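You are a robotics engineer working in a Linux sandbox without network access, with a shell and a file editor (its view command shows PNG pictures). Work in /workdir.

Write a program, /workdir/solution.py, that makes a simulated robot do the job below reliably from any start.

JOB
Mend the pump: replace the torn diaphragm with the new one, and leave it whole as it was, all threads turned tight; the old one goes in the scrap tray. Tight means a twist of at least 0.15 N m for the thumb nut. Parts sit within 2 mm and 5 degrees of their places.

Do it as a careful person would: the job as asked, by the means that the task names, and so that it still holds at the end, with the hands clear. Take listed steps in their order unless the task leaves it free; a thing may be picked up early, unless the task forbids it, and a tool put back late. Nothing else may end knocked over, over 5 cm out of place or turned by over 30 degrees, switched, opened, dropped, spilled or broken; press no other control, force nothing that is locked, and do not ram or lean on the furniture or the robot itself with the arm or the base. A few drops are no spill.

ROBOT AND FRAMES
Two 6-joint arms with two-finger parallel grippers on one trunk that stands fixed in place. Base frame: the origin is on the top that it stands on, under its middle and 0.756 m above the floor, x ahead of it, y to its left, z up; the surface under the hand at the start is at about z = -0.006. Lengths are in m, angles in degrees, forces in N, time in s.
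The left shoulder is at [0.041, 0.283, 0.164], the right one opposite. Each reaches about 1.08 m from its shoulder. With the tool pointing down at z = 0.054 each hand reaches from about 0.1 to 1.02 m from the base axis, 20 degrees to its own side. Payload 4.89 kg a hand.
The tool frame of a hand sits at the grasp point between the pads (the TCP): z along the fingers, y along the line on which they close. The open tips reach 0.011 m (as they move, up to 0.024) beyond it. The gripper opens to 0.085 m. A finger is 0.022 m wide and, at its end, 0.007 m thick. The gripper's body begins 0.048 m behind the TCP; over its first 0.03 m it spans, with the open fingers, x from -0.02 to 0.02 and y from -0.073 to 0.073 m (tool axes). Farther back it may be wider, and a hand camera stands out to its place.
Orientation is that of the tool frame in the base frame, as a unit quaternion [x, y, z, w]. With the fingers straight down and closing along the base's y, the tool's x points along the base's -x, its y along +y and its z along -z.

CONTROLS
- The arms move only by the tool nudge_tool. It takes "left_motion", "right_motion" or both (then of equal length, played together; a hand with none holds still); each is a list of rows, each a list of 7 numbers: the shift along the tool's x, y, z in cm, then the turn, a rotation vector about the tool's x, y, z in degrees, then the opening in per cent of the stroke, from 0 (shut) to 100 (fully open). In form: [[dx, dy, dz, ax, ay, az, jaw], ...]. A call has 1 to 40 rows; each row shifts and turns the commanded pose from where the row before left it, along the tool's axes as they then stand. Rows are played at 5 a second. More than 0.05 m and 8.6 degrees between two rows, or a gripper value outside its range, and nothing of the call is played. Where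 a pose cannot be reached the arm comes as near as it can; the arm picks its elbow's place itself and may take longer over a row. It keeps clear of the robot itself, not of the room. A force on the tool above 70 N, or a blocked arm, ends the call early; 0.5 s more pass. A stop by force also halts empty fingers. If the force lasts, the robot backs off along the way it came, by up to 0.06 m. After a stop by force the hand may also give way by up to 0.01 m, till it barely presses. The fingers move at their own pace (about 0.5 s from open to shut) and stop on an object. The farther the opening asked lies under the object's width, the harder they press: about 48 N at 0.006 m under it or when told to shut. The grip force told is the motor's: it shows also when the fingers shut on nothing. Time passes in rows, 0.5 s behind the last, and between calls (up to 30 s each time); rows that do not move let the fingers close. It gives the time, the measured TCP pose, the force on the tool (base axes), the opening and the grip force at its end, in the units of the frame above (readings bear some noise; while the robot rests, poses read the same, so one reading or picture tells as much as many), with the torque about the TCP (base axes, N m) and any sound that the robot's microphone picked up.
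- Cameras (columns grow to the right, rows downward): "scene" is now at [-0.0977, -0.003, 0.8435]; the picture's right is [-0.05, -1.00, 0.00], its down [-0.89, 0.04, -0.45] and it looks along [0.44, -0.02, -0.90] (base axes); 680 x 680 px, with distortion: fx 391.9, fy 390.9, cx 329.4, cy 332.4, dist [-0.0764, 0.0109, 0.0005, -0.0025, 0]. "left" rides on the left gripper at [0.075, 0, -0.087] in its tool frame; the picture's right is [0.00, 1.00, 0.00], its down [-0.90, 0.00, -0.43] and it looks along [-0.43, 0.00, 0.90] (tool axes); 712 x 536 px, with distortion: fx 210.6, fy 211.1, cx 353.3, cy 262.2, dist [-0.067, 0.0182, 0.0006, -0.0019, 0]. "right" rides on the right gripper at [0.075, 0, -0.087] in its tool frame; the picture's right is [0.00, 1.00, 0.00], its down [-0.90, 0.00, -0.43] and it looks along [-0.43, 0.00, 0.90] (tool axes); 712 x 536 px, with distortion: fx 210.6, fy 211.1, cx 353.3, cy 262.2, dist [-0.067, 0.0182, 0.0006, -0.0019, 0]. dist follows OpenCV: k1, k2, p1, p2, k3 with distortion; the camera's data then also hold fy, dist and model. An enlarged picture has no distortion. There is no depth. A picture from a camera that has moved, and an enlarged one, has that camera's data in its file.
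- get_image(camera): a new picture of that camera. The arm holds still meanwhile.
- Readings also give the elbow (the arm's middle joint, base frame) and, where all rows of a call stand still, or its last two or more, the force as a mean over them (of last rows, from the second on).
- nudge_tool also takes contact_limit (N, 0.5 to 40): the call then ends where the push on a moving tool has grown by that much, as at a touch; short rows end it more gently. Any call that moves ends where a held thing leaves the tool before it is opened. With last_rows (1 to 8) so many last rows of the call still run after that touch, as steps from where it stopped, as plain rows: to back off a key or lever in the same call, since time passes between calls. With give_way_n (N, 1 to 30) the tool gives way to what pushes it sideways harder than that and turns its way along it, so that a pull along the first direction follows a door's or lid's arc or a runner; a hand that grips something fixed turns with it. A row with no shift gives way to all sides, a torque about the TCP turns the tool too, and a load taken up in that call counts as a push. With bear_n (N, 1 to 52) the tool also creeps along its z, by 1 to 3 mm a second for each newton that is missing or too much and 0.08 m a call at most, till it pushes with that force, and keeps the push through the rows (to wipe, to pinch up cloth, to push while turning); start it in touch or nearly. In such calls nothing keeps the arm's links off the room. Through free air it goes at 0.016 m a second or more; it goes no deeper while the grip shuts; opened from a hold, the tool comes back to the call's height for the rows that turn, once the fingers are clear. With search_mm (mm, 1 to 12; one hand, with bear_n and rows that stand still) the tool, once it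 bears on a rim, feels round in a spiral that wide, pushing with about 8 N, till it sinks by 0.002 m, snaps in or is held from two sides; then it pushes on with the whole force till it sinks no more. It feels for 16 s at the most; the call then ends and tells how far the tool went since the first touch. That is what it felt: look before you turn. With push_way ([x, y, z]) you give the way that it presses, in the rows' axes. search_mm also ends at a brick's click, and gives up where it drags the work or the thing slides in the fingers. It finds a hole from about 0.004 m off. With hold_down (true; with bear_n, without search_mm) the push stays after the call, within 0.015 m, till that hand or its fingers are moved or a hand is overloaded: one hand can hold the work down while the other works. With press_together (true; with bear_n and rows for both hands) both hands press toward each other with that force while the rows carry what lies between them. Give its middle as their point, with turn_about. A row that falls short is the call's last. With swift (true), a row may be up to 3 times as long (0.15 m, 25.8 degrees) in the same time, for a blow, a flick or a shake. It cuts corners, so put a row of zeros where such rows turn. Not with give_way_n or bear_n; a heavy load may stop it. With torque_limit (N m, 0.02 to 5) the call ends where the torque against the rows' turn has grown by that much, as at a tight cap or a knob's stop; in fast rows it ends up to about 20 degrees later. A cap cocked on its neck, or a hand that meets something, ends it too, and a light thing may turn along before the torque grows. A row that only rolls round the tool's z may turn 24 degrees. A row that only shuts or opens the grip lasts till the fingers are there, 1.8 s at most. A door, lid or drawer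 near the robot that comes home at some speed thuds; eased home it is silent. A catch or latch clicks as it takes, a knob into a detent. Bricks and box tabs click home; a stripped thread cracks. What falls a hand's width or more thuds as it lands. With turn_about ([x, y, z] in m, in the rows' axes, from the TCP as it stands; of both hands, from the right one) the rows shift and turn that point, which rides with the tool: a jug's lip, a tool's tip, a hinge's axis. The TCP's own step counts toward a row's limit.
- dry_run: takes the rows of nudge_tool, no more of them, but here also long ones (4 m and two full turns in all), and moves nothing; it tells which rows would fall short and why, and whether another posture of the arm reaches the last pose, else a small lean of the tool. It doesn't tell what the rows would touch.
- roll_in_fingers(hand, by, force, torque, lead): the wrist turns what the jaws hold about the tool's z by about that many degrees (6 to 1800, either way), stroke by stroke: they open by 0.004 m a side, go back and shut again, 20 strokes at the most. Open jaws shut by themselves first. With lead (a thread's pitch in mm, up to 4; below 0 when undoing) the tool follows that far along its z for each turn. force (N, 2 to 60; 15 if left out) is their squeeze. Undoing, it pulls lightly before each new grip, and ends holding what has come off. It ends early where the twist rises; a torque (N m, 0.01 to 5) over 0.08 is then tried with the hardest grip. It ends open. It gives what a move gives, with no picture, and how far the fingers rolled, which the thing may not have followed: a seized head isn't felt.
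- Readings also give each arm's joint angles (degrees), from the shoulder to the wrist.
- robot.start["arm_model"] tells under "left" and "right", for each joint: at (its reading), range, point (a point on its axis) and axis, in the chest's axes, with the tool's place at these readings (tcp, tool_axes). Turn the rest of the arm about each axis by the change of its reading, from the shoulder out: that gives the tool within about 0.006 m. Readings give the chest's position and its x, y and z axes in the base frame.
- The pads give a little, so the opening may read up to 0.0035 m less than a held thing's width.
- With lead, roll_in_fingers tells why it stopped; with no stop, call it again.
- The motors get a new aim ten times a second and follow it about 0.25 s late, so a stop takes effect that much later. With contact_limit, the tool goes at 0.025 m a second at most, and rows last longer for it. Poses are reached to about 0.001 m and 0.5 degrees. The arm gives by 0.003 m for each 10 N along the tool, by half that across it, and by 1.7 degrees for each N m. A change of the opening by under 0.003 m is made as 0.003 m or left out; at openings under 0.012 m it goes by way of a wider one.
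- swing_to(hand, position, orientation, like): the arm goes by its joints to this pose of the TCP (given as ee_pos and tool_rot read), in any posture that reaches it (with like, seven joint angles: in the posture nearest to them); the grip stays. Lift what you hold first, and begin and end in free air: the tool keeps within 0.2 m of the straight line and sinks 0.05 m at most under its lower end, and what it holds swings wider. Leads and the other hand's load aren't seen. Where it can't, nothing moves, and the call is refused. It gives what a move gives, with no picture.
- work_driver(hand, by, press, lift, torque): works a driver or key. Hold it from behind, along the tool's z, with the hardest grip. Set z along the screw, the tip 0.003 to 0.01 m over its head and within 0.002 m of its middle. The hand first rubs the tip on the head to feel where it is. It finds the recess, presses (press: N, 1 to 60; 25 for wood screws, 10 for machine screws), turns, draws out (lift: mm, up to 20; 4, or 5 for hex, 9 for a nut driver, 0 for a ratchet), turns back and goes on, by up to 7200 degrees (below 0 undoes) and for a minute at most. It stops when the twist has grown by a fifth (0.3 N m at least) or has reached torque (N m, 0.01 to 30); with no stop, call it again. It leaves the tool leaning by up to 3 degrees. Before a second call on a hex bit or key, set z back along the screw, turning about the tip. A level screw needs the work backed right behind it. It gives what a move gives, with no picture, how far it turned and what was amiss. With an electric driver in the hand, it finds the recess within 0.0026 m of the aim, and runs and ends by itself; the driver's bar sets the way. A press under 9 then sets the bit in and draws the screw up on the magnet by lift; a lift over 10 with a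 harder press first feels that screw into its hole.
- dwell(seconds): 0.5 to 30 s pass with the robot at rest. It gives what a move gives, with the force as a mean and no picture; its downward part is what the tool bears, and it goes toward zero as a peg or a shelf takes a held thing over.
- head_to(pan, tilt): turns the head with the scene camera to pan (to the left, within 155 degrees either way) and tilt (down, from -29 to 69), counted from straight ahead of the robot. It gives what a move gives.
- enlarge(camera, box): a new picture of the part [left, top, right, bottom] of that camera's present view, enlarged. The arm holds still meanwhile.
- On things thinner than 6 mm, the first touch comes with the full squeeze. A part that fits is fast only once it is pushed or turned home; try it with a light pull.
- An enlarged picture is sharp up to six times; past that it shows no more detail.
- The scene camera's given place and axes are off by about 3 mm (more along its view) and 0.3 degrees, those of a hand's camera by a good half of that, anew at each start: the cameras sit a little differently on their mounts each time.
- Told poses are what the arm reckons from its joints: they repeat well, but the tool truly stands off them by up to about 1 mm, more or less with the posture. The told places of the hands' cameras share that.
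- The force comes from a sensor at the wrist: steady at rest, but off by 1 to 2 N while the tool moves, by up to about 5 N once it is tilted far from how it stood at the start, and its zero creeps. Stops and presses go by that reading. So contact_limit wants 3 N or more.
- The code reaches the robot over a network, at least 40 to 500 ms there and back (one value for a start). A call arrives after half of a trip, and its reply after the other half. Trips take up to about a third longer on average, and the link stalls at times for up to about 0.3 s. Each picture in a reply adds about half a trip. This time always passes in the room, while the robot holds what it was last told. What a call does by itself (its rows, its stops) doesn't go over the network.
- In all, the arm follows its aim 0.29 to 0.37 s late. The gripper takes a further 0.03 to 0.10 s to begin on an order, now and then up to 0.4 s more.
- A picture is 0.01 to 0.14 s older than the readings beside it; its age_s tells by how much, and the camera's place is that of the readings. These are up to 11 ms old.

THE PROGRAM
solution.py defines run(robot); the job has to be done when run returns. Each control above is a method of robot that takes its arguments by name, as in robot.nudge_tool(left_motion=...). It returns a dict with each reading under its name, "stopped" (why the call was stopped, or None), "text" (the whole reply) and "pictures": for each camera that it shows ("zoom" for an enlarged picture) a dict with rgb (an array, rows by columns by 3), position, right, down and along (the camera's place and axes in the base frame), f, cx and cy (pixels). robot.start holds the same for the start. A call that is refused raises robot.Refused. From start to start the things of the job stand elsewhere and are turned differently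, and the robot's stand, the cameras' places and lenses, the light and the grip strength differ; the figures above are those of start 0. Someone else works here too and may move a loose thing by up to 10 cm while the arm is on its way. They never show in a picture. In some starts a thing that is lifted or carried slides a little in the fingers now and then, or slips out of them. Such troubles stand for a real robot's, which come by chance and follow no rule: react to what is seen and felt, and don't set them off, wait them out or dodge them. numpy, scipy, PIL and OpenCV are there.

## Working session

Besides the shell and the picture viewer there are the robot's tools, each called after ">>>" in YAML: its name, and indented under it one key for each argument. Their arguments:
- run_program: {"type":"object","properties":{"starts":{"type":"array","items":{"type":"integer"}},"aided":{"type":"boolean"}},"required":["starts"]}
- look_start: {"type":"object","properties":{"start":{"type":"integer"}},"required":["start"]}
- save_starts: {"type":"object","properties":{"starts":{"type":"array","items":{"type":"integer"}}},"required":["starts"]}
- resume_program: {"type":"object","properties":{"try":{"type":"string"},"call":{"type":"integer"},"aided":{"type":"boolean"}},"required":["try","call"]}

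Start 0 reads:
t: 0.0
left_ee_pos: [0.5158, 0.2215, 0.4004]
left_tool_rot: [0.0, 1.0, 0.0, 0.0]
left_ft_force: [0.1, -0.2, 0.0]
left_ft_torque: [0.03, 0.01, -0.01]
left_finger_gap: 0.0851
left_grip_force: 0.1
left_joint angles: [7.9, -1.3, 0.0, 83.5, 82.2, 90.0, 7.9]
left_elbow: [0.049, 0.414, 0.589]
right_ee_pos: [0.5308, -0.1812, 0.3315]
right_tool_rot: [0.0, 1.0, 0.0, 0.0]
right_ft_force: [0.0, 0.0, -0.1]
right_ft_torque: [0.0, 0.0, 0.0]
right_finger_gap: 0.0851
right_grip_force: 0.1
right_joint angles: [12.2, 2.5, 0.0, 89.7, 92.3, 90.0, 12.2]
right_elbow: [0.0772, -0.4091, 0.589]
chest position: [-0.0, -0.0, 0.164]
chest axes: [[1.0, 0.0, 0.0], [0.0, 1.0, 0.0], [0.0, 0.0, 1.0]]
head pan, tilt: [-2.8, 63.6]
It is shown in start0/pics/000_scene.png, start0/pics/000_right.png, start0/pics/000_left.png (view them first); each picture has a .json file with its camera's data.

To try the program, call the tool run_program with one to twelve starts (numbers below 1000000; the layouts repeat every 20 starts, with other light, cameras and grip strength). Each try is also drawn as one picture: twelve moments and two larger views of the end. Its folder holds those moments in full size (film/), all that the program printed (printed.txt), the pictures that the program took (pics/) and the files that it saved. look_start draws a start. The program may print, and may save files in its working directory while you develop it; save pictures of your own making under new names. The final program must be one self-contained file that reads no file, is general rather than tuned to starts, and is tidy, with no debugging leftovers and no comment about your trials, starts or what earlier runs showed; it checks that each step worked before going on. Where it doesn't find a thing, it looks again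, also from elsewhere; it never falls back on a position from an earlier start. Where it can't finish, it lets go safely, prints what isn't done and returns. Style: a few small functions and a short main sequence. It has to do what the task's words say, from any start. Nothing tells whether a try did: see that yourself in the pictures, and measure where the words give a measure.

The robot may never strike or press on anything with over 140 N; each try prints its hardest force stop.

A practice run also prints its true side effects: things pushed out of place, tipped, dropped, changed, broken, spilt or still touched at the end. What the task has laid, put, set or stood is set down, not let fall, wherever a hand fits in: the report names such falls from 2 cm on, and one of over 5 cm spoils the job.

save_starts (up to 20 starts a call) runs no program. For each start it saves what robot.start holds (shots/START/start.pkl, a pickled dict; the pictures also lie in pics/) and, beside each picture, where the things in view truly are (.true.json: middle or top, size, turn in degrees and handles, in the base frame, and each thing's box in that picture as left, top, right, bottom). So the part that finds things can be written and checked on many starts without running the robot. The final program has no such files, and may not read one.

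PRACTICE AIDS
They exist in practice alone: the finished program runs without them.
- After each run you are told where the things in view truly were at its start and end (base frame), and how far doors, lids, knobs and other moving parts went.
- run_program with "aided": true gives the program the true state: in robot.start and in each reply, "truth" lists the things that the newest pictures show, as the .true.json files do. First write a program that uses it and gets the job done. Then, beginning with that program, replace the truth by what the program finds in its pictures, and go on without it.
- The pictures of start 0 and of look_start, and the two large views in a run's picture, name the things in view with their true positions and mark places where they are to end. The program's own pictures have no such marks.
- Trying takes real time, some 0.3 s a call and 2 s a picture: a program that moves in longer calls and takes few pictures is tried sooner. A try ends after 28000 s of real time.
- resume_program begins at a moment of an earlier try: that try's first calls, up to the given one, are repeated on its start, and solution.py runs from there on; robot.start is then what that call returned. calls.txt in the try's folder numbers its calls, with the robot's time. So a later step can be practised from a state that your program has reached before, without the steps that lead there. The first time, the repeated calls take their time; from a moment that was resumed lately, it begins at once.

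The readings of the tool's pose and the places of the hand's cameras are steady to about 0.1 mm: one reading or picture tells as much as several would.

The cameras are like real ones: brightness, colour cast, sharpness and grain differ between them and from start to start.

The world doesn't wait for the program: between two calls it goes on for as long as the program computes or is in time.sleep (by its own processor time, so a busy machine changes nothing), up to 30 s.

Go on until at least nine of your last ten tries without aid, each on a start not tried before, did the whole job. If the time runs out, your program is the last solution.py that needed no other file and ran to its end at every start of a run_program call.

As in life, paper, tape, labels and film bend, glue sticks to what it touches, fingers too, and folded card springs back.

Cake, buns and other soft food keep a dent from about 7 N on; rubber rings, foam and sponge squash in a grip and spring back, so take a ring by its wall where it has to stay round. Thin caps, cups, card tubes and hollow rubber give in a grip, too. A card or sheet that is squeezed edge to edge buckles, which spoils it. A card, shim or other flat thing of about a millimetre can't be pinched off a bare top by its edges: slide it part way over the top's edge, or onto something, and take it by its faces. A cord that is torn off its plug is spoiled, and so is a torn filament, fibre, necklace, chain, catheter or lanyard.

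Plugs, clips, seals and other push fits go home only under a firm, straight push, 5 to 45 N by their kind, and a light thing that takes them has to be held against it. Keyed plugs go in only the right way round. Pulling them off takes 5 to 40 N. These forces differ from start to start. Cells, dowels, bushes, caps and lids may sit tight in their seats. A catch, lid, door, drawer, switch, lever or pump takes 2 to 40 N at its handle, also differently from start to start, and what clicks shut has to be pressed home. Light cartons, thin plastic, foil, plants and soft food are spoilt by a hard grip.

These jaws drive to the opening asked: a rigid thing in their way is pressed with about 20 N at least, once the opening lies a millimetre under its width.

```bash
cd /workdir && ls -laR . | head -50 && cat start0/pics/*.json; nproc; free -g; python3 -V; pip list 2>/dev/null
```

```text
.:
total 16
drwxr-xr-x  4 agent agent 4096 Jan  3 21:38 .
drwxr-xr-x 22 root  root  4096 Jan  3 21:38 ..
drwxr-xr-x  2 agent agent 4096 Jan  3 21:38 pics
drwxr-xr-x  3 agent agent 4096 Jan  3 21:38 start0

./pics:
total 8
drwxr-xr-x 2 agent agent 4096 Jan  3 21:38 .
drwxr-xr-x 4 agent agent 4096 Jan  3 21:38 ..

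./start0:
total 12
drwxr-xr-x 3 agent agent 4096 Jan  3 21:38 .
drwxr-xr-x 4 agent agent 4096 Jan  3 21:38 ..
drwxr-xr-x 2 agent agent 4096 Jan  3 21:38 pics

./start0/pics:
total 1684
drwxr-xr-x 2 agent agent   4096 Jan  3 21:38 .
drwxr-xr-x 3 agent agent   4096 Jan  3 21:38 ..
-rw-r--r-- 1 agent agent    275 Jan  1  1970 000_left.json
-rw-r--r-- 1 agent agent 504076 Jan  1  1970 000_left.png
-rw-r--r-- 1 agent agent    274 Jan  1  1970 000_right.json
-rw-r--r-- 1 agent agent 538528 Jan  1  1970 000_right.png
-rw-r--r-- 1 agent agent    279 Jan  1  1970 000_scene.json
-rw-r--r-- 1 agent agent 653505 Jan  1  1970 000_scene.png
{"position": [0.4404, 0.2218, 0.4871], "right": [-0.0015, 1.0, -0.0015], "down": [0.9021, 0.0021, 0.4316], "along": [0.4316, -0.0006, -0.9021], "f": 210.6, "cx": 353.3, "cy": 262.2, "fy": 211.1, "dist": [-0.067, 0.0182, 0.0006, -0.0019, 0], "model": "radial", "age_s": 0.043}{"position": [0.455, -0.1816, 0.4191], "right": [-0.001, 1.0, -0.0012], "down": [0.9022, 0.0014, 0.4313], "along": [0.4313, -0.0006, -0.9022], "f": 210.6, "cx": 353.3, "cy": 262.2, "fy": 211.1, "dist": [-0.067, 0.0182, 0.0006, -0.0019, 0], "model": "radial", "age_s": 0.021}{"position": [-0.0977, -0.003, 0.8435], "right": [-0.0491, -0.9988, 0.0], "down": [-0.8944, 0.0439, -0.4451], "along": [0.4445, -0.0218, -0.8955], "f": 391.9, "cx": 329.4, "cy": 332.4, "fy": 390.9, "dist": [-0.0764, 0.0109, 0.0005, -0.0025, 0], "model": "radial", "age_s": 0.017}2
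               total        used        free      shared  buff/cache   available
Mem:               3           0           3           0           0           3
Swap:              0           0           0
Python 3.13.15
```

View /workdir/start0/pics/000_scene.png

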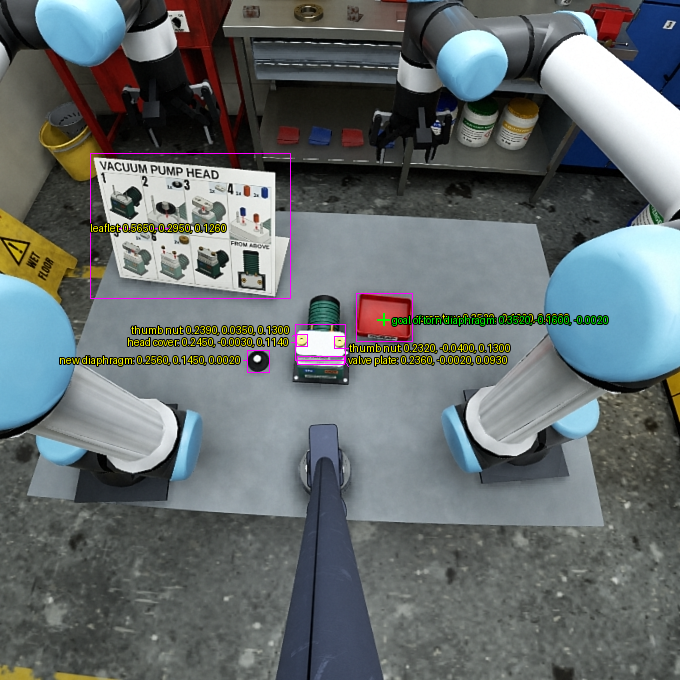

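View /workdir/start0/pics/000_right.png

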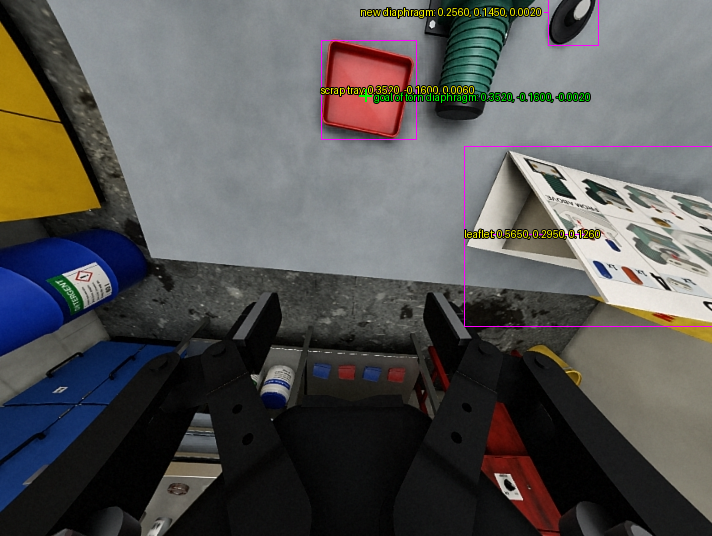

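View /workdir/start0/pics/000_left.png

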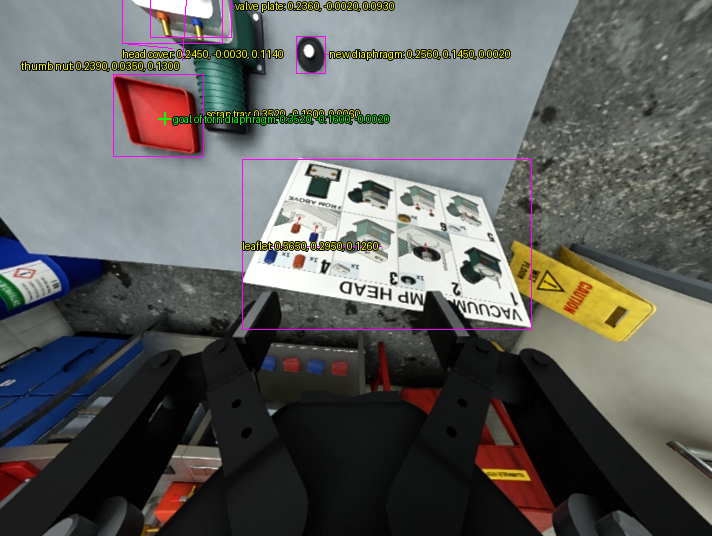

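>>> save_starts:
  starts: [0,1,2,3,4,5,6,7,8,9,10,11,12,13,14,15,16,17,18,19]

```text
shots/0: start.pkl, pics/000_scene.true.json, pics/000_right.true.json, pics/000_left.true.json
shots/1: start.pkl, pics/000_scene.true.json, pics/000_right.true.json, pics/000_left.true.json
shots/2: start.pkl, pics/000_scene.true.json, pics/000_right.true.json, pics/000_left.true.json
shots/3: start.pkl, pics/000_scene.true.json, pics/000_right.true.json, pics/000_left.true.json
shots/4: start.pkl, pics/000_scene.true.json, pics/000_right.true.json, pics/000_left.true.json
shots/5: start.pkl, pics/000_scene.true.json, pics/000_right.true.json, pics/000_left.true.json
shots/6: start.pkl, pics/000_scene.true.json, pics/000_right.true.json, pics/000_left.true.json
shots/7: start.pkl, pics/000_scene.true.json, pics/000_right.true.json, pics/000_left.true.json
shots/8: start.pkl, pics/000_scene.true.json, pics/000_right.true.json, pics/000_left.true.json
shots/9: start.pkl, pics/000_scene.true.json, pics/000_right.true.json, pics/000_left.true.json
shots/10: start.pkl, pics/000_scene.true.json, pics/000_right.true.json, pics/000_left.true.json
shots/11: start.pkl, pics/000_scene.true.json, pics/000_right.true.json, pics/000_left.true.json
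shots/12: start.pkl, pics/000_scene.true.json, pics/000_right.true.json, pics/000_left.true.json
shots/13: start.pkl, pics/000_scene.true.json, pics/000_right.true.json, pics/000_left.true.json
shots/14: start.pkl, pics/000_scene.true.json, pics/000_right.true.json, pics/000_left.true.json
shots/15: start.pkl, pics/000_scene.true.json, pics/000_right.true.json, pics/000_left.true.json
shots/16: start.pkl, pics/000_scene.true.json, pics/000_right.true.json, pics/000_left.true.json
shots/17: start.pkl, pics/000_scene.true.json, pics/000_right.true.json, pics/000_left.true.json
shots/18: start.pkl, pics/000_scene.true.json, pics/000_right.true.json, pics/000_left.true.json
shots/19: start.pkl, pics/000_scene.true.json, pics/000_right.true.json, pics/000_left.true.json
```

```bash
cd /workdir && cat > solution.py <<'EOF'
def run(robot):
    print(robot.start["text"])
    print({k:v for k,v in robot.start.items() if k not in("pictures","text")})
    for box in ([85,140,295,310],[90,165,190,240],[180,170,280,245],[105,220,205,295],[190,225,290,300],[270,285,380,395],[230,330,290,390]):
        r=robot.enlarge(camera="scene",box=box)
        print(r["text"])
EOF
```

```text
(no output)
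```

>>> run_program:
  starts: [0]
  aided: true

```text
start 0: the program ran to its end; ended at 2 s after 7 calls; force stops 0; side effects: none; picture: runs/002_start0/film.png
truly, at the start (base frame, m): new diaphragm middle [0.256, 0.145, 0.002], turned 3.0 degrees; valve plate middle [0.236, -0.002, 0.093], turned -96.0 degrees; head cover middle [0.245, -0.003, 0.114], turned -96.0 degrees; thumb nut middle [0.239, 0.035, 0.13], turned -96.0 degrees; thumb nut middle [0.232, -0.04, 0.13], turned -96.0 degrees; scrap top [0.352, -0.16, -0.002], turned -100.0 degrees; leaflet middle [0.565, 0.295, 0.126], turned -101.0 degrees; scrap tray middle [0.352, -0.16, 0.006], turned -100.0 degrees
truly, at the end (base frame, m): new diaphragm middle [0.256, 0.145, 0.002], turned 3.0 degrees; valve plate middle [0.236, -0.002, 0.093], turned -96.0 degrees; head cover middle [0.245, -0.003, 0.114], turned -96.0 degrees; thumb nut middle [0.239, 0.035, 0.13], turned -96.0 degrees; thumb nut middle [0.232, -0.04, 0.13], turned -96.0 degrees; scrap top [0.352, -0.16, -0.002], turned -100.0 degrees; leaflet middle [0.565, 0.295, 0.126], turned -101.0 degrees; scrap tray middle [0.352, -0.16, 0.006], turned -100.0 degrees
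.098, 0.073, 0.02], 'yaw': -96.0, 'tilt': 0, 'foot_top_z': [0.104, 0.124]}, {'name': 'thumb nut', 'centre': [0.239, 0.035, 0.13], 'size': [0.022, 0.022, 0.013], 'yaw': -96.0, 'tilt': 0, 'foot_top_z': [0.124, 0.137]}, {'name': 'thumb nut', 'centre': [0.232, -0.04, 0.13], 'size': [0.022, 0.022, 0.013], 'yaw': -96.0, 'tilt': 0, 'foot_top_z': [0.124, 0.137]}, {'name': 'scrap', 'top': [0.352, -0.16, -0.002], 'size': [0.124, 0.104], 'yaw': -100.0}, {'name': 'leaflet', 'centre': [0.565, 0.295, 0.126], 'size': [0.42, 0.193, 0.265], 'yaw': -101.0, 'tilt': 0, 'foot_top_z': [-0.006, 0.259]}, {'name': 'scrap tray', 'centre': [0.352, -0.16, 0.006], 'size': [0.13, 0.11, 0.025], 'yaw': -100.0, 'tilt': 0, 'foot_top_z': [-0.006, 0.019]}], 'arm_model': {'left': {'at': [7.88, -1.32, 0.01, 83.47, 82.19, 89.98, 7.92], 'range': [[-170.0, 170.0], [-95.0, 112.0], [0.0, 0.0], [2.0, 164.0], [-66.0, 273.0], [-170.0, 170.0], [-175.0, 175.0]], 'point': [[0.06, 0.42, 0.0], [0.0411, 0.2833, 0.0], [0.0411, 0.2833, 0.0], [0.0494, 0.4144, 0.4249], [0.434, 0.3612, 0.4785], [0.4166, 0.2354, 0.4785], [0.5157, 0.2216, 0.3785]], 'axis': [[0.0, 0.0, -1.0], [0.1371, 0.9906, 0.0], [0.0, 0.0, 0.0], [0.1371, 0.9906, 0.0], [-0.1371, -0.9906, 0.0], [0.9906, -0.1371, 0.0008], [-0.0007, 0.0005, 1.0]], 'slides': [False, False, False, False, False, False, False], 'tcp': [0.5158, 0.2215, 0.2365], 'tool_axes': [[-1.0, -0.0007, -0.0007], [-0.0007, 1.0, -0.0005], [0.0007, -0.0005, -1.0]]}, 'right': {'at': [12.18, 2.54, 0.0, 89.69, 92.26, 90.01, 12.17], 'range': [[-170.0, 170.0], [-95.0, 112.0], [0.0, 0.0], [2.0, 164.0], [-66.0, 273.0], [-170.0, 170.0], [-175.0, 175.0]], 'point': [[0.06, -0.42, 0.0], [0.0309, -0.2851, 0.0], [0.0309, -0.2851, 0.0], [0.0769, -0.4092, 0.4246], [0.4598, -0.3266, 0.4094], [0.433, -0.2024, 0.4094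], [0.5308, -0.1813, 0.3095]], 'axis': [[0.0, 0.0, 1.0], [-0.2109, 0.9775, 0.0], [0.0, 0.0, 0.0], [-0.2109, 0.9775, 0.0], [0.2109, -0.9775, 0.0], [-0.9775, -0.2109, -0.0007], [0.0007, 0.0, -1.0]], 'slides': [False, False, False, False, False, False, False], 'tcp': [0.5309, -0.1813, 0.1674], 'tool_axes': [[-1.0, -0.0002, -0.0007], [-0.0002, 1.0, 0.0], [0.0007, 0.0, -1.0]]}}}
3.08 times; it has an f, cx and cy of its own
6.32 times; it has an f, cx and cy of its own
6.60 times; it has an f, cx and cy of its own
6.45 times; it has an f, cx and cy of its own
6.68 times; it has an f, cx and cy of its own
6.14 times; it has an f, cx and cy of its own
11.24 times; it has an f, cx and cy of its own
```

```bash
cd /workdir && ls -R runs | head -50; cat runs/002_start0/printed.txt | head -40; cat runs/002_start0/calls.txt; cat shots/0/pics/000_scene.true.json
```

```text
runs:
002_start0

runs/002_start0:
calls.txt
film
film.png
pics
printed.txt
solution.py

runs/002_start0/film:
00_0s.png
01_0s.png
02_0s.png
03_0s.png
04_0s.png
05_0s.png
06_2s.png
07_2s.png
08_2s.png
09_2s.png
10_2s.png
11_2s.png

runs/002_start0/pics:
000_left.json
000_left.png
000_right.json
000_right.png
000_scene.json
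000_scene.png
001_zoom.json
001_zoom.png
002_zoom.json
002_zoom.png
003_zoom.json
003_zoom.png
004_zoom.json
004_zoom.png
005_zoom.json
005_zoom.png
006_zoom.json
006_zoom.png
007_zoom.json
007_zoom.png
t: 0.0
left_ee_pos: [0.5158, 0.2215, 0.4004]
left_tool_rot: [0.0, 1.0, 0.0, 0.0]
left_ft_force: [0.1, -0.2, 0.0]
left_ft_torque: [0.03, 0.01, -0.01]
left_finger_gap: 0.0851
left_grip_force: 0.1
left_joint angles: [7.9, -1.3, 0.0, 83.5, 82.2, 90.0, 7.9]
left_elbow: [0.049, 0.414, 0.589]
right_ee_pos: [0.5308, -0.1812, 0.3315]
right_tool_rot: [0.0, 1.0, 0.0, 0.0]
right_ft_force: [0.0, 0.0, -0.1]
right_ft_torque: [0.0, 0.0, 0.0]
right_finger_gap: 0.0851
right_grip_force: 0.1
right_joint angles: [12.2, 2.5, 0.0, 89.7, 92.3, 90.0, 12.2]
right_elbow: [0.0772, -0.4091, 0.589]
chest position: [-0.0, -0.0, 0.164]
chest axes: [[1.0, 0.0, 0.0], [0.0, 1.0, 0.0], [0.0, 0.0, 1.0]]
head pan, tilt: [-2.8, 63.6]
{'stopped': None, 't': 0.0, 'left_ee_pos': [0.5158, 0.2215, 0.4004], 'left_tool_rot': [0.0, 1.0, 0.0, 0.0], 'left_ft_force': [0.1, -0.2, 0.0], 'left_ft_torque': [0.03, 0.01, -0.01], 'left_finger_gap': 0.0851, 'left_grip_force': 0.1, 'left_joint angles': [7.9, -1.3, 0.0, 83.5, 82.2, 90.0, 7.9], 'left_elbow': [0.049, 0.414, 0.589], 'right_ee_pos': [0.5308, -0.1812, 0.3315], 'right_tool_rot': [0.0, 1.0, 0.0, 0.0], 'right_ft_force': [0.0, 0.0, -0.1], 'right_ft_torque': [0.0, 0.0, 0.0], 'right_finger_gap': 0.0851, 'right_grip_force': 0.1, 'right_joint angles': [12.2, 2.5, 0.0, 89.7, 92.3, 90.0, 12.2], 'right_elbow': [0.0772, -0.4091, 0.589], 'chest position': [-0.0, -0.0, 0.164], 'chest axes': [[1.0, 0.0, 0.0], [0.0, 1.0, 0.0], [0.0, 0.0, 1.0]], 'head pan, tilt': [-2.8, 63.6], 'truth': [{'name': 'new diaphragm', 'centre': [0.256, 0.145, 0.002], 'size': [0.052, 0.052, 0.018], 'yaw': 3.0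, 'tilt': 0, 'foot_top_z': [-0.006, 0.011]}, {'name': 'valve plate', 'centre': [0.236, -0.002, 0.093], 'size': [0.098, 0.054, 0.022], 'yaw': -96.0, 'tilt': 0, 'foot_top_z': [0.082, 0.104]}, {'name': 'head cover', 'centre': [0.245, -0.003, 0.114], 'size': [0.098, 0.073, 0.02], 'yaw': -96.0, 'tilt': 0, 'foot_top_z': [0.104, 0.124]}, {'name': 'thumb nut', 'centre': [0.239, 0.035, 0.13], 'size': [0.022, 0.022, 0.013], 'yaw': -96.0, 'tilt': 0, 'foot_top_z': [0.124, 0.137]}, {'name': 'thumb nut', 'centre': [0.232, -0.04, 0.13], 'size': [0.022, 0.022, 0.013], 'yaw': -96.0, 'tilt': 0, 'foot_top_z': [0.124, 0.137]}, {'name': 'scrap', 'top': [0.352, -0.16, -0.002], 'size': [0.124, 0.104], 'yaw': -100.0}, {'name': 'leaflet', 'centre': [0.565, 0.295, 0.126], 'size': [0.42, 0.193, 0.265], 'yaw': -101.0, 'tilt': 0, 'foot_top_z': [-0.006, 0.259]}, {'name': 'scrap tray', 'centre': [0.352, -0.16, 0.006], 'size': [0.13, 0.11, 0.025], 'yaw': -100.0, 'tilt': 0, 'foot_top_z': [-0.006, 0.019]}], 'arm_model': {'left': {'at': [7.88, -1.32, 0.01, 83.47, 82.19, 89.98, 7.92], 'range': [[-170.0, 170.0], [-95.0, 112.0], [0.0, 0.0], [2.0, 164.0], [-66.0, 273.0], [-170.0, 170.0], [-175.0, 175.0]], 'point': [[0.06, 0.42, 0.0], [0.0411, 0.2833, 0.0], [0.0411, 0.2833, 0.0], [0.0494, 0.4144, 0.4249], [0.434, 0.3612, 0.4785], [0.4166, 0.2354, 0.4785], [0.5157, 0.2216, 0.3785]], 'axis': [[0.0, 0.0, -1.0], [0.1371, 0.9906, 0.0], [0.0, 0.0, 0.0], [0.1371, 0.9906, 0.0], [-0.1371, -0.9906, 0.0], [0.9906, -0.1371, 0.0008], [-0.0007, 0.0005, 1.0]], 'slides': [False, False, False, False, False, False, False], 'tcp': [0.5158, 0.2215, 0.2365], 'tool_axes': [[-1.0, -0.0007, -0.0007], [-0.0007, 1.0, -0.0005], [0.0007, -0.0005, -1.0]]}, 'right': {'at': [12.18, 2.54, 0.0, 89.69, 92.26, 90.01, 12.17], 'range': [[-170.0,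 170.0], [-95.0, 112.0], [0.0, 0.0], [2.0, 164.0], [-66.0, 273.0], [-170.0, 170.0], [-175.0, 175.0]], 'point': [[0.06, -0.42, 0.0], [0.0309, -0.2851, 0.0], [0.0309, -0.2851, 0.0], [0.0769, -0.4092, 0.4246], [0.4598, -0.3266, 0.4094], [0.433, -0.2024, 0.4094], [0.5308, -0.1813, 0.3095]], 'axis': [[0.0, 0.0, 1.0], [-0.2109, 0.9775, 0.0], [0.0, 0.0, 0.0], [-0.2109, 0.9775, 0.0], [0.2109, -0.9775, 0.0], [-0.9775, -0.2109, -0.0007], [0.0007, 0.0, -1.0]], 'slides': [False, False, False, False, False, False, False], 'tcp': [0.5309, -0.1813, 0.1674], 'tool_axes': [[-1.0, -0.0002, -0.0007], [-0.0002, 1.0, 0.0], [0.0007, 0.0, -1.0]]}}}
3.08 times; it has an f, cx and cy of its own
6.32 times; it has an f, cx and cy of its own
6.60 times; it has an f, cx and cy of its own
6.45 times; it has an f, cx and cy of its own
6.68 times; it has an f, cx and cy of its own
6.14 times; it has an f, cx and cy of its own
11.24 times; it has an f, cx and cy of its own
1 0.1 s enlarge
2 0.3 s enlarge
3 0.6 s enlarge
4 0.8 s enlarge
5 1.0 s enlarge
6 1.3 s enlarge
7 1.5 s enlarge
{"time_s": 0.0, "things": [{"name": "new diaphragm", "centre": [0.256, 0.145, 0.002], "size": [0.052, 0.052, 0.018], "yaw": 3.0, "tilt": 0, "foot_top_z": [-0.006, 0.011], "box": [247, 350, 269, 372]}, {"name": "valve plate", "centre": [0.236, -0.002, 0.093], "size": [0.098, 0.054, 0.022], "yaw": -96.0, "tilt": 0, "foot_top_z": [0.082, 0.104], "box": [297, 356, 344, 364]}, {"name": "head cover", "centre": [0.245, -0.003, 0.114], "size": [0.098, 0.073, 0.02], "yaw": -96.0, "tilt": 0, "foot_top_z": [0.104, 0.124], "box": [295, 324, 345, 360]}, {"name": "thumb nut", "centre": [0.239, 0.035, 0.13], "size": [0.022, 0.022, 0.013], "yaw": -96.0, "tilt": 0, "foot_top_z": [0.124, 0.137], "box": [296, 334, 307, 346]}, {"name": "thumb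 nut", "centre": [0.232, -0.04, 0.13], "size": [0.022, 0.022, 0.013], "yaw": -96.0, "tilt": 0, "foot_top_z": [0.124, 0.137], "box": [334, 336, 345, 348]}, {"name": "scrap", "top": [0.352, -0.16, -0.002], "size": [0.124, 0.104], "yaw": -100.0}, {"name": "leaflet", "centre": [0.565, 0.295, 0.126], "size": [0.42, 0.193, 0.265], "yaw": -101.0, "tilt": 0, "foot_top_z": [-0.006, 0.259], "box": [90, 153, 290, 298]}, {"name": "scrap tray", "centre": [0.352, -0.16, 0.006], "size": [0.13, 0.11, 0.025], "yaw": -100.0, "tilt": 0, "foot_top_z": [-0.006, 0.019], "box": [356, 293, 412, 341]}]}
```

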